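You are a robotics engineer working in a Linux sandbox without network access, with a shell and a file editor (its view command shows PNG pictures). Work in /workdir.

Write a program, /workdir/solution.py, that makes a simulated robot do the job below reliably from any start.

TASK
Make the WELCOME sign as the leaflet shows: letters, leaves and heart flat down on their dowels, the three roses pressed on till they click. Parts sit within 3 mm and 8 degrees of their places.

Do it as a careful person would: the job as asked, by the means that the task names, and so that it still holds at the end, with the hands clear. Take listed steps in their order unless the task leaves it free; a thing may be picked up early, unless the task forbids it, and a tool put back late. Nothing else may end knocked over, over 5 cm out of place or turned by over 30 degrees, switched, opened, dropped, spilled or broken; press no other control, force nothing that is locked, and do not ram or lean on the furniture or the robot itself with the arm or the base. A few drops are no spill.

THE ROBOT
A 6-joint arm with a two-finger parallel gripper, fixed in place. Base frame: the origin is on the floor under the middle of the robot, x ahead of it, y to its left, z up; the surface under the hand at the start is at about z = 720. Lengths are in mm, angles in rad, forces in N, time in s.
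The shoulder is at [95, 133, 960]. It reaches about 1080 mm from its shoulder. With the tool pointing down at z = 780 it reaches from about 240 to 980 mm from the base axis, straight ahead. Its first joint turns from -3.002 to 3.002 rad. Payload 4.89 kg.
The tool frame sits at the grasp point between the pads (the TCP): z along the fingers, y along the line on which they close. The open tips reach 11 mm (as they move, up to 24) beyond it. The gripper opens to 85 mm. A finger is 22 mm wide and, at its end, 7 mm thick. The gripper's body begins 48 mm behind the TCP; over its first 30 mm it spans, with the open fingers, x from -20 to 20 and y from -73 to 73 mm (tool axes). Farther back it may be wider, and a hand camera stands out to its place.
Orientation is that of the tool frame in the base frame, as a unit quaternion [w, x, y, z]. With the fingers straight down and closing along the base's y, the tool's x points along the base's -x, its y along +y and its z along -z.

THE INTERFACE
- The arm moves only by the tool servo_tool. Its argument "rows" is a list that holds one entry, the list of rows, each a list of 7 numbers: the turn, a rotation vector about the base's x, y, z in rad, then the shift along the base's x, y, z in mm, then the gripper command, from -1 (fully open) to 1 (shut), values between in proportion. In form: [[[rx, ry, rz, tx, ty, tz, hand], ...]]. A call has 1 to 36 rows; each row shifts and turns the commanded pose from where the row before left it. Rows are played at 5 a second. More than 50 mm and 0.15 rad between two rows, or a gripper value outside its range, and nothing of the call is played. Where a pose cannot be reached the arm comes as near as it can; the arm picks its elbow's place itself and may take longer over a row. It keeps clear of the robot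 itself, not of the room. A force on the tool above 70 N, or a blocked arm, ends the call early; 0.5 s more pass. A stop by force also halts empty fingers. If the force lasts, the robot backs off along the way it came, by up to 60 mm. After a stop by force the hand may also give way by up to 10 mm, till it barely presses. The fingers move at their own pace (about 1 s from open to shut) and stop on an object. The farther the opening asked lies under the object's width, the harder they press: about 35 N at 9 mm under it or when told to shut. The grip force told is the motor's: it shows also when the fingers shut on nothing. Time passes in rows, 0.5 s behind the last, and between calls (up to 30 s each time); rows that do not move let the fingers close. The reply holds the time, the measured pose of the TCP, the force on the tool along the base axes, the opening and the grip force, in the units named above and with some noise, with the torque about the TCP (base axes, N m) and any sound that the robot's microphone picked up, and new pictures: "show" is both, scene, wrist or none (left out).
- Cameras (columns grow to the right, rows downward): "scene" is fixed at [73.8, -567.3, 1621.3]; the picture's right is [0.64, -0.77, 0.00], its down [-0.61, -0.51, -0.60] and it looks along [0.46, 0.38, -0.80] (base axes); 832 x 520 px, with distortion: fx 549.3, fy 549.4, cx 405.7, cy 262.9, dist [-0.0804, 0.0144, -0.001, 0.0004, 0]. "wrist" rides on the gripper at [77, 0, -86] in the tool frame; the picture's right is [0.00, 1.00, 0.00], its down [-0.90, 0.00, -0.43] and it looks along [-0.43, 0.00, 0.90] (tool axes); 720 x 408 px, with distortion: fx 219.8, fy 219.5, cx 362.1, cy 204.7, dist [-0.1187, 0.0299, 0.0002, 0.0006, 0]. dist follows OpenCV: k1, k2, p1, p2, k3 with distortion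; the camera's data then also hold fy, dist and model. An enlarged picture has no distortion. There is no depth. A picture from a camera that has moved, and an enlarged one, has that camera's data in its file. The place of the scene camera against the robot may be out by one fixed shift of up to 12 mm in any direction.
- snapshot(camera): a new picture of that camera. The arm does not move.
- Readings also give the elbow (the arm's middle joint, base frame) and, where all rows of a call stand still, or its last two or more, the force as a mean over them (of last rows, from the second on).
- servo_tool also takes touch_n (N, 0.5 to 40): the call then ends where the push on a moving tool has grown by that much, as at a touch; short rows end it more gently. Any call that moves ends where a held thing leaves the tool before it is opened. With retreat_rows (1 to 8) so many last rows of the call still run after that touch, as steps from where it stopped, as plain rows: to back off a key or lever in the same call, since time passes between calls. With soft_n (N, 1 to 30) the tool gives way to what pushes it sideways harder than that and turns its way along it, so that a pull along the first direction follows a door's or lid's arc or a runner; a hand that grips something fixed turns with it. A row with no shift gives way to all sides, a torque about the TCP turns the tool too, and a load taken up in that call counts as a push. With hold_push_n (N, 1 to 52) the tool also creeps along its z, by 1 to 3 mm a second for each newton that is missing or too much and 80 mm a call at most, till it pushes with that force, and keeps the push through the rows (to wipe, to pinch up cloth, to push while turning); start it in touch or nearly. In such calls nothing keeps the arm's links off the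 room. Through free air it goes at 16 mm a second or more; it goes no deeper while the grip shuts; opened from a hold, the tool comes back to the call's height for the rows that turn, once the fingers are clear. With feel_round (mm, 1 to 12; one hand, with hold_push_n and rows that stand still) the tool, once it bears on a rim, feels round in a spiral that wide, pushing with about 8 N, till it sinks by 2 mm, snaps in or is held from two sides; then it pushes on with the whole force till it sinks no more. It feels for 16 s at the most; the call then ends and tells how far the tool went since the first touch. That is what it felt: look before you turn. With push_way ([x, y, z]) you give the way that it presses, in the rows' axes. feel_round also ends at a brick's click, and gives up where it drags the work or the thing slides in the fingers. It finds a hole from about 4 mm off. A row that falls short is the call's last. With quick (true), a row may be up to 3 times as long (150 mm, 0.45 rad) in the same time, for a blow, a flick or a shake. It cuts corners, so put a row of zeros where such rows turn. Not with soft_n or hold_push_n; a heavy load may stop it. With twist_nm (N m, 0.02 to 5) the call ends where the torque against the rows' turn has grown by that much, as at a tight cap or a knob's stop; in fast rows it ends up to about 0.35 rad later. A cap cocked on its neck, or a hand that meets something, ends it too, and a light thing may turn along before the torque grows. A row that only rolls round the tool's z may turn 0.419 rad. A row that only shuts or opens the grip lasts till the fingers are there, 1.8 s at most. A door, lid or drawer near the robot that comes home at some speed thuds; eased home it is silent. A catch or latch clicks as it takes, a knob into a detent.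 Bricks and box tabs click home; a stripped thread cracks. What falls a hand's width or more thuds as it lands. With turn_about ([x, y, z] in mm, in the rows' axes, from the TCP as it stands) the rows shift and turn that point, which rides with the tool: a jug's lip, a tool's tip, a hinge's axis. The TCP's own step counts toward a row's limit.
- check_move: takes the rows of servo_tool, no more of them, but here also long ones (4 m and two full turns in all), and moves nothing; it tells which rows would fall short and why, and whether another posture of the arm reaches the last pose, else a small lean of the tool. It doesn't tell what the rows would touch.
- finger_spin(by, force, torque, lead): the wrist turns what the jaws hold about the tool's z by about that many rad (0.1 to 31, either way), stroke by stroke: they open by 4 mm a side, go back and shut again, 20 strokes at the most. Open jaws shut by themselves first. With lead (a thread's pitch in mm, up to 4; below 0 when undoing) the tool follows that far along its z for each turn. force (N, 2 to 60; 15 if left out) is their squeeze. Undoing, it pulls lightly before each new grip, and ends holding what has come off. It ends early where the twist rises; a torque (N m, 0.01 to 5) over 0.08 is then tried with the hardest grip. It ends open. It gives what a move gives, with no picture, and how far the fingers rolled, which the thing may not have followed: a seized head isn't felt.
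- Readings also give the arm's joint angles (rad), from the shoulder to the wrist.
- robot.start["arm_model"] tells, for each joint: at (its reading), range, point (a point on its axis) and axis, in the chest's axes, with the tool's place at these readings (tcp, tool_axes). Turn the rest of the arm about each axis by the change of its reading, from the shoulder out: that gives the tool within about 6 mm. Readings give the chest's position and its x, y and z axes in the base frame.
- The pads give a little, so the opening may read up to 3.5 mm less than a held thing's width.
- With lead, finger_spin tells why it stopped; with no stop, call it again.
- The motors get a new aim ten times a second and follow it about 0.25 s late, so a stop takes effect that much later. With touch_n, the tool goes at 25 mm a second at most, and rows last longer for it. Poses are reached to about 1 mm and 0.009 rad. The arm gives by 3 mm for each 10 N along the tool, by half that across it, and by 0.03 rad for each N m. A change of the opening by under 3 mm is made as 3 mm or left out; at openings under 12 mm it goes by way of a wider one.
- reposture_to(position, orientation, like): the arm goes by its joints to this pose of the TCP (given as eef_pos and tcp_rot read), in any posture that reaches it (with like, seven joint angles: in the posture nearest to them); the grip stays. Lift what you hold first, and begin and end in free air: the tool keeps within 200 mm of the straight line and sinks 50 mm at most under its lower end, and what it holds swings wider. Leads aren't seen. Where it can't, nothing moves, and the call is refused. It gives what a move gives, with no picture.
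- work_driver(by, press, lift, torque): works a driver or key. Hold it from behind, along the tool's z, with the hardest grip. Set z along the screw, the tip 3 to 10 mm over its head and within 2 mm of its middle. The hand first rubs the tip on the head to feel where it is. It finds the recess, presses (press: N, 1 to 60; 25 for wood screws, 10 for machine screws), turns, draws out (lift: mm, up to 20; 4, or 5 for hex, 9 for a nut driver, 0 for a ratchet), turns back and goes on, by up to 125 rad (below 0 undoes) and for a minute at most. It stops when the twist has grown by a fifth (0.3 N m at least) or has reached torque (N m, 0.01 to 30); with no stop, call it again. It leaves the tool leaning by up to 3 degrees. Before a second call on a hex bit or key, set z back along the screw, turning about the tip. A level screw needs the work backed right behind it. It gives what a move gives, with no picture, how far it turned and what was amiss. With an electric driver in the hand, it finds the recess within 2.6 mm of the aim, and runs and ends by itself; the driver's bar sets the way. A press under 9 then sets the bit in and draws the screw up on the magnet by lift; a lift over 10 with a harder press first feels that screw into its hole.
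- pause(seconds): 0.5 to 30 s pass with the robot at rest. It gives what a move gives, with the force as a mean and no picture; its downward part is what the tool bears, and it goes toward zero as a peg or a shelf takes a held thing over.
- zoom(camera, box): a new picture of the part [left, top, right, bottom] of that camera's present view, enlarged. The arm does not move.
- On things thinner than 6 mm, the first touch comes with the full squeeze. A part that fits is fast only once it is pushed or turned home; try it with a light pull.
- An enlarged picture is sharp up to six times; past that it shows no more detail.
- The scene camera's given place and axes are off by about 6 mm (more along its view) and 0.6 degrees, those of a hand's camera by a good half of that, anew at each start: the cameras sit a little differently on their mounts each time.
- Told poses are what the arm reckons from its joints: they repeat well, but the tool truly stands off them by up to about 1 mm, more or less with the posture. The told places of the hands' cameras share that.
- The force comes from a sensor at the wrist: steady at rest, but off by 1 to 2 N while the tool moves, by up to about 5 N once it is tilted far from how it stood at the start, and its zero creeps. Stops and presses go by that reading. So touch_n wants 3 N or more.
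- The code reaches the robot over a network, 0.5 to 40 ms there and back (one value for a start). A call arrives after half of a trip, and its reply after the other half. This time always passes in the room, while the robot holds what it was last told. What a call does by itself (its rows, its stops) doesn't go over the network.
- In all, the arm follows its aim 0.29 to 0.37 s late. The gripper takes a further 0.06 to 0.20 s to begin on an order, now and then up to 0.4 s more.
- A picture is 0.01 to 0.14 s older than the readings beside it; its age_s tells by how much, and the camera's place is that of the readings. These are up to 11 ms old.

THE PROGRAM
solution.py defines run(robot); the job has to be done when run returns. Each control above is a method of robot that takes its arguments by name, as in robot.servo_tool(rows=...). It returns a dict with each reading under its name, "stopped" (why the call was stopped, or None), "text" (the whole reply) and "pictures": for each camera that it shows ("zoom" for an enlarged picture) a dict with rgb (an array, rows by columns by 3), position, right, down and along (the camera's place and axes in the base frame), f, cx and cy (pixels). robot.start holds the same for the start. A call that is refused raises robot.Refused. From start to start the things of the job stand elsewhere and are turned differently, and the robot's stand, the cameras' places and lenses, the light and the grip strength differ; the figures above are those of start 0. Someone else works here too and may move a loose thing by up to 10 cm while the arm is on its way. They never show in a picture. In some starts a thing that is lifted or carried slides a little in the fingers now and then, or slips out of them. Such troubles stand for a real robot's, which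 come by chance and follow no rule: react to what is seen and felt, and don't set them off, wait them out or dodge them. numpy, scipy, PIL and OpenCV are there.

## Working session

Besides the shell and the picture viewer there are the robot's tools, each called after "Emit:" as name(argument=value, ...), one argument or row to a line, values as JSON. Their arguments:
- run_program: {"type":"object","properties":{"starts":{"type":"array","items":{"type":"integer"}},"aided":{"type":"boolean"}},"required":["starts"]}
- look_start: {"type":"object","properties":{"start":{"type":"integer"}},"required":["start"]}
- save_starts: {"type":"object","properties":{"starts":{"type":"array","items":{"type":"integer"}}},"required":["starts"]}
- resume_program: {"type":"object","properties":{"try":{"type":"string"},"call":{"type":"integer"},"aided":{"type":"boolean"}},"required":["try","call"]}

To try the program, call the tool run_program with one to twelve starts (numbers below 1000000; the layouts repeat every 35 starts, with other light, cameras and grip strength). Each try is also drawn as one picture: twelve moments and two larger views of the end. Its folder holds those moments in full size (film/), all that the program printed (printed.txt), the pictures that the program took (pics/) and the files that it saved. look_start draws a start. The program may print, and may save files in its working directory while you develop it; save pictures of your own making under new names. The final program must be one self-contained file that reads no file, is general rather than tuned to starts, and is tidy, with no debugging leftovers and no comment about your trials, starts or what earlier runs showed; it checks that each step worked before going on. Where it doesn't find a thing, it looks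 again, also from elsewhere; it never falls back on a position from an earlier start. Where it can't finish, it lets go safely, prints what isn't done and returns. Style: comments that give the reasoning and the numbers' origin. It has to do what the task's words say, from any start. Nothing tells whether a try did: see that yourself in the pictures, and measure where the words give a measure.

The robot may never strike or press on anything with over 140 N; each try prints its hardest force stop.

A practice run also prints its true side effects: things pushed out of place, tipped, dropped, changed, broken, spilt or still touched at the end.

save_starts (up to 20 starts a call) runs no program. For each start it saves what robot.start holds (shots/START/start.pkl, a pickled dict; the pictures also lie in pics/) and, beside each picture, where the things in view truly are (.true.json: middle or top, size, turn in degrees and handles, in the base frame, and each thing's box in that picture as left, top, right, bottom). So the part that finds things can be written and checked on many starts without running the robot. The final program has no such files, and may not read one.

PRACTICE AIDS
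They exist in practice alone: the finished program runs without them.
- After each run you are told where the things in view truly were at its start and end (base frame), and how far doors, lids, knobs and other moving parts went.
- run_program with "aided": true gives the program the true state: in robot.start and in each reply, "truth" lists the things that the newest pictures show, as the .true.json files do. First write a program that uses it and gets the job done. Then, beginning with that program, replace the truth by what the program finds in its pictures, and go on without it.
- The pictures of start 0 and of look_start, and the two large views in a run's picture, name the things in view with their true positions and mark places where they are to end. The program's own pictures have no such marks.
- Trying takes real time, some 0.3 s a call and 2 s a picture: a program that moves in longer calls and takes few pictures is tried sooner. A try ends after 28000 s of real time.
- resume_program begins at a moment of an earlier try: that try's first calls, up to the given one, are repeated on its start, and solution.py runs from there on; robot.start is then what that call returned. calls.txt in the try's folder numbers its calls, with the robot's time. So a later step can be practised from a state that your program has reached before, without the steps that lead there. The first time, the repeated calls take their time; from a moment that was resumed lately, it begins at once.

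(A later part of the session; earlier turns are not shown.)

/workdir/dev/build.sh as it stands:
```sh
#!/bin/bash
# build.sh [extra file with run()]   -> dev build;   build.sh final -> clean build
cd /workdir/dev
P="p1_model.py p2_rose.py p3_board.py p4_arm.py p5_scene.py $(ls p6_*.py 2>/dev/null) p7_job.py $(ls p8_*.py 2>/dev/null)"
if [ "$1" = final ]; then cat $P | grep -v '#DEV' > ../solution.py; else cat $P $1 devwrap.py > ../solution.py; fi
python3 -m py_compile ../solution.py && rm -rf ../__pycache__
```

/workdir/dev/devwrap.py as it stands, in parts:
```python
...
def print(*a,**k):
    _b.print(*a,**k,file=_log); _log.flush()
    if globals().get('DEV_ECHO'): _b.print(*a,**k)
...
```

Emit:
resume_program(
  try="023_start129",
  call=144,
  aided=true,
)

```text
start 129: the program ran to its end; ended at 719 s after 270 calls; force stops 0; side effects: ds letter4 is still touched; picture: runs/034_start129/film.png
truly, at the start (base frame, mm): round sign board middle [517.0, 432.0, 735.0], turned -47.0 degrees; wooden letter w middle [313.0, 581.0, 736.0], turned -49.0 degrees; wooden letter e middle [131.0, 653.0, 736.0], turned -6.0 degrees; wooden letter l middle [174.0, 720.0, 727.0], turned -69.0 degrees; wooden letter c middle [222.0, 516.0, 736.0], turned -55.0 degrees; wooden letter o middle [299.0, 774.0, 736.0], turned -27.0 degrees; wooden letter m middle [135.0, 559.0, 736.0], turned 28.0 degrees; wooden letter e middle [434.0, 721.0, 727.0], turned 39.0 degrees; wooden leaf middle [813.0, 291.0, 735.0], turned -114.0 degrees; wooden leaf middle [567.0, 119.0, 726.0], turned -125.0 degrees; wooden leaf middle [859.0, 89.0, 726.0], turned 43.0 degrees; wooden leaf middle [687.0, 239.0, 735.0], turned -46.0 degrees; wooden leaf middle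 [909.0, 290.0, 726.0], turned -166.0 degrees; wooden leaf middle [640.0, 108.0, 735.0], turned 169.0 degrees; wooden heart middle [255.0, 662.0, 735.0], turned -151.0 degrees; large rose middle [739.0, 187.0, 742.0], turned 45.0 degrees
truly, at the end (base frame, mm): round sign board middle [517.0, 432.0, 735.0], turned -47.0 degrees; wooden letter w middle [421.0, 533.0, 748.0], turned -47.0 degrees; wooden letter e middle [457.0, 495.0, 748.0], turned -47.0 degrees; wooden letter l middle [485.0, 466.0, 748.0], turned -46.0 degrees; wooden letter c middle [514.0, 434.0, 748.0], turned -47.0 degrees; wooden letter o middle [298.0, 779.0, 727.0], turned -31.0 degrees; wooden letter m middle [108.0, 446.0, 736.0], turned 42.0 degrees; wooden letter e middle [434.0, 721.0, 727.0], turned 39.0 degrees; wooden leaf middle [813.0, 291.0, 735.0], turned -114.0 degrees; wooden leaf middle [567.0, 119.0, 726.0], turned -125.0 degrees; wooden leaf middle [859.0, 89.0, 726.0], turned 43.0 degrees; wooden leaf middle [687.0, 239.0, 735.0], turned -46.0 degrees; wooden leaf middle [909.0, 290.0, 726.0], turned -166.0 degrees; wooden leaf middle [640.0, 108.0, 735.0], turned 169.0 degrees; wooden heart middle [195.0, 565.0, 735.0], turned -136.0 degrees; large rose middle [739.0, 187.0, 742.0], turned 45.0 degrees
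1 [-0.03 -0.08 -0.03  1.73] [299.1, 774.6, 754.4] 52.1 [299.0, 775.0, 743.0] -32.0 3 [195.0, 565.0, 735.0]
.X........................................................................................ [298.0, 779.0, 727.0] -31.0 [195.0, 565.0, 735.0] [299.5, 775.1, 756.0]
```

```bash
cd /workdir && cat > dev/probe.sh <<'E'
#!/bin/bash
# usage: probe.sh seed dz rise yaw width count under
cat > /workdir/solution.py <<P
import numpy as np
def run(robot):
    rng = np.random.default_rng($1)
    hand = lambda w: 1 - 2 * w / 85
    def state(a):
        t = {t['name']: t for t in a.get('truth', [])}
        return t.get('wooden letter o'), t.get('wooden heart'), t.get('wooden letter m')
    width, rise, under = $5, $3, $7
    h = hand(width + 9)
    if $4:
        robot.servo_tool(rows=[[[0, 0, 0, 0, 0, 30, h]] + [[0, 0, 0, 0, 0, 0, h]] + [[0, 0, $4 / 12, 0, 0, 0, h]] * 12 + [[0, 0, 0, 0, 0, 0, h]] * 2 + [[0, 0, 0, 0, 0, -10, h]] * 3 + [[0, 0, 0, 0, 0, 0, h]] * 2])
    at = np.zeros(4)
    out, last = [], None
    def check(a, phase):
        nonlocal last
        o, heart, m = state(a)
        if not (o and heart and m):
            print(k, phase, 'GONE'); return True
        now = np.r_[heart['centre'], m['centre']]
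        if last is not None and (abs(now - last).max() > 0.5 or o['tilt'] > 1):
            print(k, phase, goal.round(2), a['gripper_width'], o['centre'], o['yaw'], o['tilt'], now - last)
        last = now
        return o['centre'][2] < 733 or np.hypot(now[0] - 255, now[1] - 662) > 4
    for k in range($6):
        goal = np.array([rng.uniform(-.04, .04), rng.uniform(-.6, .6), rng.uniform(-.6, .6), $2 + rng.uniform(-.4, .4)])
        robot.servo_tool(rows=[[[0, 0, 0, 0, 0, 0, h]] * 3])
        a = robot.servo_tool(rows=[[[0, 0, *map(float, goal - at), h]] + [[0, 0, 0, 0, 0, 0, h]] * 3], show='scene')
        if check(a, 'open'): break
        at = goal.copy()
        c = hand(width - under)
        rows = [[0, 0, 0, 0, 0, rise, h]] * 1 + [[0, 0, 0, 0, 0, rise, c]] * 3 + [[0, 0, 0, 0, 0, 0, c]] * 2 if rise else [[0, 0, 0, 0, 0, 0, c]] * 3
        at[3] += 4 * rise
        a = robot.servo_tool(rows=[rows], show='scene')
        if check(a, 'close'): break
    print('ended at', k, state(a)[0] and state(a)[0]['centre'], a['eef_pos'], a['grasp_force'])
P
E
dev/probe.sh 4 -0.5 0.5 0 51.6 60 10
```

```text
(no output)
```

Emit:
resume_program(
  try="023_start129",
  call=144,
  aided=true,
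)

```text
start 129: the program ran to its end; ended at 428 s after 84 calls; force stops 0; side effects: ds left tipped; ds left on the floor; ds letter5 on the floor; ds heart on the floor; ds letter4 is still touched; picture: runs/035_start129/film.png
truly, at the start (base frame, mm): round sign board middle [517.0, 432.0, 735.0], turned -47.0 degrees; wooden letter w middle [313.0, 581.0, 736.0], turned -49.0 degrees; wooden letter e middle [131.0, 653.0, 736.0], turned -6.0 degrees; wooden letter l middle [174.0, 720.0, 727.0], turned -69.0 degrees; wooden letter c middle [222.0, 516.0, 736.0], turned -55.0 degrees; wooden letter o middle [299.0, 774.0, 736.0], turned -27.0 degrees; wooden letter m middle [135.0, 559.0, 736.0], turned 28.0 degrees; wooden letter e middle [434.0, 721.0, 727.0], turned 39.0 degrees; wooden leaf middle [813.0, 291.0, 735.0], turned -114.0 degrees; wooden leaf middle [567.0, 119.0, 726.0], turned -125.0 degrees; wooden leaf middle [859.0, 89.0, 726.0], turned 43.0 degrees; wooden leaf middle [687.0, 239.0, 735.0], turned -46.0 degrees; wooden leaf middle [909.0, 290.0, 726.0], turned -166.0 degrees; wooden leaf middle [640.0, 108.0, 735.0], turned 169.0 degrees; wooden heart middle [255.0, 662.0, 735.0], turned -151.0 degrees; large rose middle [739.0, 187.0, 742.0], turned 45.0 degrees
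truly, at the end (base frame, mm): round sign board middle [517.0, 432.0, 735.0], turned -47.0 degrees; wooden letter w middle [421.0, 533.0, 748.0], turned -47.0 degrees; wooden letter e middle [457.0, 495.0, 748.0], turned -47.0 degrees; wooden letter l middle [485.0, 466.0, 748.0], turned -46.0 degrees; wooden letter c middle [514.0, 434.0, 748.0], turned -47.0 degrees; wooden letter o middle [297.0, 774.0, 745.0], turned -32.0 degrees; wooden letter m middle [-112.0, 569.0, 8.0], turned -115.0 degrees; wooden letter e middle [434.0, 721.0, 727.0], turned 39.0 degrees; wooden leaf middle [813.0, 291.0, 735.0], turned -114.0 degrees; wooden leaf middle [567.0, 119.0, 726.0], turned -125.0 degrees; wooden leaf middle [859.0, 89.0, 726.0], turned 43.0 degrees; wooden leaf middle [687.0, 239.0, 735.0], turned -46.0 degrees; wooden leaf middle [909.0, 290.0, 726.0], turned -166.0 degrees; wooden leaf middle [640.0, 108.0, 735.0], turned 169.0 degrees; wooden heart middle [-247.0, 318.0, 6.0], turned -34.0 degrees; large rose middle [739.0, 187.0, 742.0], turned 45.0 degrees
27 close [-0.03 -0.26 -0.25 -0.57] 52.1 [297.0, 774.0, 745.0] -32.0 3 [-502. -344. -729. -247.   10. -728.]
ended at 27 [297.0, 774.0, 745.0] [298.7, 773.6, 753.6] 34.4
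```

```bash
cd /workdir && dev/probe.sh 5 0 0 1.5708 46.1 60 10
```

```text
(no output)
```

Emit:
resume_program(
  try="023_start129",
  call=144,
  aided=true,
)

```text
start 129: the program ran to its end; ended at 575 s after 181 calls; force stops 0; side effects: none; picture: runs/036_start129/film.png
truly, at the start (base frame, mm): round sign board middle [517.0, 432.0, 735.0], turned -47.0 degrees; wooden letter w middle [313.0, 581.0, 736.0], turned -49.0 degrees; wooden letter e middle [131.0, 653.0, 736.0], turned -6.0 degrees; wooden letter l middle [174.0, 720.0, 727.0], turned -69.0 degrees; wooden letter c middle [222.0, 516.0, 736.0], turned -55.0 degrees; wooden letter o middle [299.0, 774.0, 736.0], turned -27.0 degrees; wooden letter m middle [135.0, 559.0, 736.0], turned 28.0 degrees; wooden letter e middle [434.0, 721.0, 727.0], turned 39.0 degrees; wooden leaf middle [813.0, 291.0, 735.0], turned -114.0 degrees; wooden leaf middle [567.0, 119.0, 726.0], turned -125.0 degrees; wooden leaf middle [859.0, 89.0, 726.0], turned 43.0 degrees; wooden leaf middle [687.0, 239.0, 735.0], turned -46.0 degrees; wooden leaf middle [909.0, 290.0, 726.0], turned -166.0 degrees; wooden leaf middle [640.0, 108.0, 735.0], turned 169.0 degrees; wooden heart middle [255.0, 662.0, 735.0], turned -151.0 degrees; large rose middle [739.0, 187.0, 742.0], turned 45.0 degrees
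truly, at the end (base frame, mm): round sign board middle [517.0, 432.0, 735.0], turned -47.0 degrees; wooden letter w middle [421.0, 533.0, 748.0], turned -47.0 degrees; wooden letter e middle [457.0, 495.0, 748.0], turned -47.0 degrees; wooden letter l middle [485.0, 466.0, 748.0], turned -46.0 degrees; wooden letter c middle [514.0, 434.0, 748.0], turned -47.0 degrees; wooden letter o middle [299.0, 774.0, 736.0], turned -27.0 degrees; wooden letter m middle [135.0, 559.0, 736.0], turned 28.0 degrees; wooden letter e middle [434.0, 721.0, 727.0], turned 39.0 degrees; wooden leaf middle [813.0, 291.0, 735.0], turned -114.0 degrees; wooden leaf middle [567.0, 119.0, 726.0], turned -125.0 degrees; wooden leaf middle [859.0, 89.0, 726.0], turned 43.0 degrees; wooden leaf middle [687.0, 239.0, 735.0], turned -46.0 degrees; wooden leaf middle [909.0, 290.0, 726.0], turned -166.0 degrees; wooden leaf middle [640.0, 108.0, 735.0], turned 169.0 degrees; wooden heart middle [255.0, 662.0, 735.0], turned -151.0 degrees; large rose middle [739.0, 187.0, 742.0], turned 45.0 degrees
ended at 59 [299.0, 774.0, 736.0] [297.6, 774.0, 783.2] 0.1
```

```bash
cd /workdir && dev/probe.sh 5 0 0 -1.5708 46.1 90 10
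```

```text
(no output)
```

Emit:
resume_program(
  try="023_start129",
  call=144,
  aided=true,
)

```text
start 129: the program ran to its end; ended at 650 s after 225 calls; force stops 0; side effects: none; picture: runs/037_start129/film.png
truly, at the start (base frame, mm): round sign board middle [517.0, 432.0, 735.0], turned -47.0 degrees; wooden letter w middle [313.0, 581.0, 736.0], turned -49.0 degrees; wooden letter e middle [131.0, 653.0, 736.0], turned -6.0 degrees; wooden letter l middle [174.0, 720.0, 727.0], turned -69.0 degrees; wooden letter c middle [222.0, 516.0, 736.0], turned -55.0 degrees; wooden letter o middle [299.0, 774.0, 736.0], turned -27.0 degrees; wooden letter m middle [135.0, 559.0, 736.0], turned 28.0 degrees; wooden letter e middle [434.0, 721.0, 727.0], turned 39.0 degrees; wooden leaf middle [813.0, 291.0, 735.0], turned -114.0 degrees; wooden leaf middle [567.0, 119.0, 726.0], turned -125.0 degrees; wooden leaf middle [859.0, 89.0, 726.0], turned 43.0 degrees; wooden leaf middle [687.0, 239.0, 735.0], turned -46.0 degrees; wooden leaf middle [909.0, 290.0, 726.0], turned -166.0 degrees; wooden leaf middle [640.0, 108.0, 735.0], turned 169.0 degrees; wooden heart middle [255.0, 662.0, 735.0], turned -151.0 degrees; large rose middle [739.0, 187.0, 742.0], turned 45.0 degrees
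truly, at the end (base frame, mm): round sign board middle [517.0, 432.0, 735.0], turned -47.0 degrees; wooden letter w middle [421.0, 533.0, 748.0], turned -47.0 degrees; wooden letter e middle [457.0, 495.0, 748.0], turned -47.0 degrees; wooden letter l middle [485.0, 466.0, 748.0], turned -46.0 degrees; wooden letter c middle [514.0, 434.0, 748.0], turned -47.0 degrees; wooden letter o middle [302.0, 776.0, 727.0], turned -33.0 degrees; wooden letter m middle [127.0, 504.0, 736.0], turned 29.0 degrees; wooden letter e middle [434.0, 721.0, 727.0], turned 39.0 degrees; wooden leaf middle [813.0, 291.0, 735.0], turned -114.0 degrees; wooden leaf middle [567.0, 119.0, 726.0], turned -125.0 degrees; wooden leaf middle [859.0, 89.0, 726.0], turned 43.0 degrees; wooden leaf middle [687.0, 239.0, 735.0], turned -46.0 degrees; wooden leaf middle [909.0, 290.0, 726.0], turned -166.0 degrees; wooden leaf middle [640.0, 108.0, 735.0], turned 169.0 degrees; wooden heart middle [233.0, 628.0, 735.0], turned -140.0 degrees; large rose middle [739.0, 187.0, 742.0], turned 45.0 degrees
0 close [ 0.02  0.37  0.02 -0.17] 45.5 [300.0, 777.0, 740.0] -27.0 10 [1. 1. 0. 0. 1. 0.]
7 open [ 0.03 -0.58  0.25 -0.4 ] 55.3 [301.0, 778.0, 736.0] -25.0 0 [-2. -1.  0. -1. -2.  0.]
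74 open [ 0.04  0.55  0.21 -0.24] 55.6 [302.0, 776.0, 727.0] -33.0 0 [-21. -34.   0.  -7. -54.   0.]
ended at 74 [302.0, 776.0, 727.0] [299.4, 774.0, 752.7] 0.1
```

```bash
cd /workdir && ls shots | tr '\n' ' '; python3 - <<'E'
import json,glob
f=sorted(glob.glob('/workdir/shots/0/pics/*.true.json'))
print(f)
for t in json.load(open(f[0]))['things'] if isinstance(json.load(open(f[0])),dict) else json.load(open(f[0])):
    print({k:v for k,v in t.items() if k!='box'})
E
```

```text
0 1 10 11 12 13 14 15 16 17 18 19 2 3 4 5 6 7 8 9 ['/workdir/shots/0/pics/000_scene.true.json', '/workdir/shots/0/pics/000_wrist.true.json']
{'name': 'round sign board', 'centre': [640.0, -65.0, 735.0], 'size': [370.0, 368.0, 30.0], 'yaw': -90.0, 'tilt': 0, 'foot_top_z': [720.0, 750.0]}
{'name': 'wooden letter w', 'centre': [607.0, 196.0, 736.0], 'size': [57.0, 52.0, 14.0], 'yaw': -93.0, 'tilt': 0, 'foot_top_z': [729.0, 743.0]}
{'name': 'wooden letter e', 'centre': [759.0, 260.0, 732.0], 'size': [35.0, 52.0, 14.0], 'yaw': -176.0, 'tilt': 18, 'foot_top_z': [720.0, 744.0]}
{'name': 'wooden letter l', 'centre': [435.0, 240.0, 731.0], 'size': [33.0, 52.0, 14.0], 'yaw': 69.0, 'tilt': 16, 'foot_top_z': [720.0, 743.0]}
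{'name': 'wooden letter c', 'centre': [691.0, 324.0, 736.0], 'size': [41.0, 51.0, 14.0], 'yaw': 8.0, 'tilt': 0, 'foot_top_z': [729.0, 743.0]}
{'name': 'wooden letter o', 'centre': [599.0, 355.0, 736.0], 'size': [46.0, 52.0, 14.0], 'yaw': -68.0, 'tilt': 0, 'foot_top_z': [729.0, 743.0]}
{'name': 'wooden letter m', 'centre': [490.0, 389.0, 733.0], 'size': [50.0, 52.0, 14.0], 'yaw': 112.0, 'tilt': 11, 'foot_top_z': [720.0, 746.0]}
{'name': 'wooden letter e', 'centre': [697.0, 200.0, 736.0], 'size': [35.0, 52.0, 14.0], 'yaw': -84.0, 'tilt': 0, 'foot_top_z': [729.0, 743.0]}
{'name': 'wooden leaf', 'centre': [800.0, -319.0, 726.0], 'size': [52.0, 25.0, 12.0], 'yaw': 95.0, 'tilt': 0, 'foot_top_z': [720.0, 732.0]}
{'name': 'wooden leaf', 'centre': [628.0, -487.0, 735.0], 'size': [52.0, 25.0, 12.0], 'yaw': -77.0, 'tilt': 0, 'foot_top_z': [729.0, 741.0]}
{'name': 'wooden leaf', 'centre': [725.0, -542.0, 726.0], 'size': [52.0, 25.0, 12.0], 'yaw': -170.0, 'tilt': 0, 'foot_top_z': [720.0, 732.0]}
{'name': 'wooden leaf', 'centre': [668.0, -310.0, 735.0], 'size': [52.0, 25.0, 12.0], 'yaw': 149.0, 'tilt': 0, 'foot_top_z': [729.0, 741.0]}
{'name': 'wooden leaf', 'centre': [446.0, -380.0, 731.0], 'size': [52.0, 25.0, 12.0], 'yaw': -171.0, 'tilt': 12, 'foot_top_z': [720.0, 743.0]}
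{'name': 'wooden leaf', 'centre': [589.0, -573.0, 726.0], 'size': [52.0, 25.0, 12.0], 'yaw': -146.0, 'tilt': 0, 'foot_top_z': [720.0, 732.0]}
{'name': 'wooden heart', 'centre': [574.0, 284.0, 735.0], 'size': [46.0, 40.0, 12.0], 'yaw': 9.0, 'tilt': 0, 'foot_top_z': [729.0, 741.0]}
{'name': 'large rose', 'centre': [605.0, -390.0, 742.0], 'size': [48.0, 47.0, 27.0], 'yaw': 0.0, 'tilt': 0, 'foot_top_z': [729.0, 756.0]}
```

```bash
cd /workdir/dev && ./build.sh final && md5sum ../solution.py bak/final_c.py && cat t35.py && python3 t35.py 023 5; grep -n -i -E "trial|earlier run|\bstarts?\b|debug|DEV|truth|open\(|pickle|json" ../solution.py
```

```text
11d2641f9461bdc4ec53fe26ed0664eb  ../solution.py
11d2641f9461bdc4ec53fe26ed0664eb  bak/final_c.py
from lib import *
ims=[]
for d in sorted(glob.glob('/workdir/runs/'+sys.argv[1]+'_*')):
    fs=sorted(glob.glob(d+'/pics/*_zoom.png'),key=lambda f:int(os.path.basename(f).split('_')[0]))
    js=[json.load(open(f[:-4]+'.json')) for f in fs]; f0=js[0]['f']
    k=max(i for i,j in enumerate(js) if j['f']<1.05*f0)+1     # the last overview of the board
    im=cv2.imread(fs[k])[:,:,::-1].copy(); h,w=im.shape[:2]
    im=np.ascontiguousarray(im[:int(h*.86),int(w*.25):int(w*.75)]); cv2.putText(im,d.split('start')[-1],(5,30),0,1,(255,255,0),2); ims.append(im)
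sheet(ims,int(sys.argv[2]),1500//int(sys.argv[2]))
193:        for start in self.turns:
194:            angle = start + span * np.linspace(0, 1, 7)
404:def solve(start, misses, spread, rounds=6):
406:    x, spread = np.array(start, float), np.array(spread, float)
637:    """Moves, grips and takes pictures.  The link lengths are those of start['arm_model']."""
641:        self.note(robot.start)
642:        self.shoulder = np.add(robot.start['chest position'], robot.start['arm_model']['point'][0])
643:        self.lens = robot.start['pictures']['wrist']
1026:                for start in self.resting_poses(view, heights, shape, guess, any_way):
1027:                    placed, merit = judge(view, present, shape, start)
1028:                    merit -= 0.02 * tipped(start) + 0.05 * any_way
1135:def judge(view, present, shape, start):
1137:    placed, share = refit(view, shape, start)
1141:def judge_all_round(views, presents, shape, start):
1143:    placed, merits = fit_part(views, shape, start, TUMBLED, FROM_AFAR)[0], []
1351:        arm, start = self.arm, self.arm.tool
1355:        lowest = min(start[2, 3], goal[2, 3])
1358:            stops = [start, *([], [pose(hub, start[:3, :3])], [pose(hub, goal[:3, :3])])[detour], goal]
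1368:        stops = [start] + best[1] + [goal]
1619:        start, free = arm.tool, moved(arm.tool, 10 * UP)
1622:            arm.move(start)
1707:        start = max(DOWEL_HEIGHT + 4, arm.tool[2, 3] - tool[2, 3] + 3)
1708:        arm.move(moved(arm.tool, 3 * UP), moved(tool, start * UP), step=30)
```

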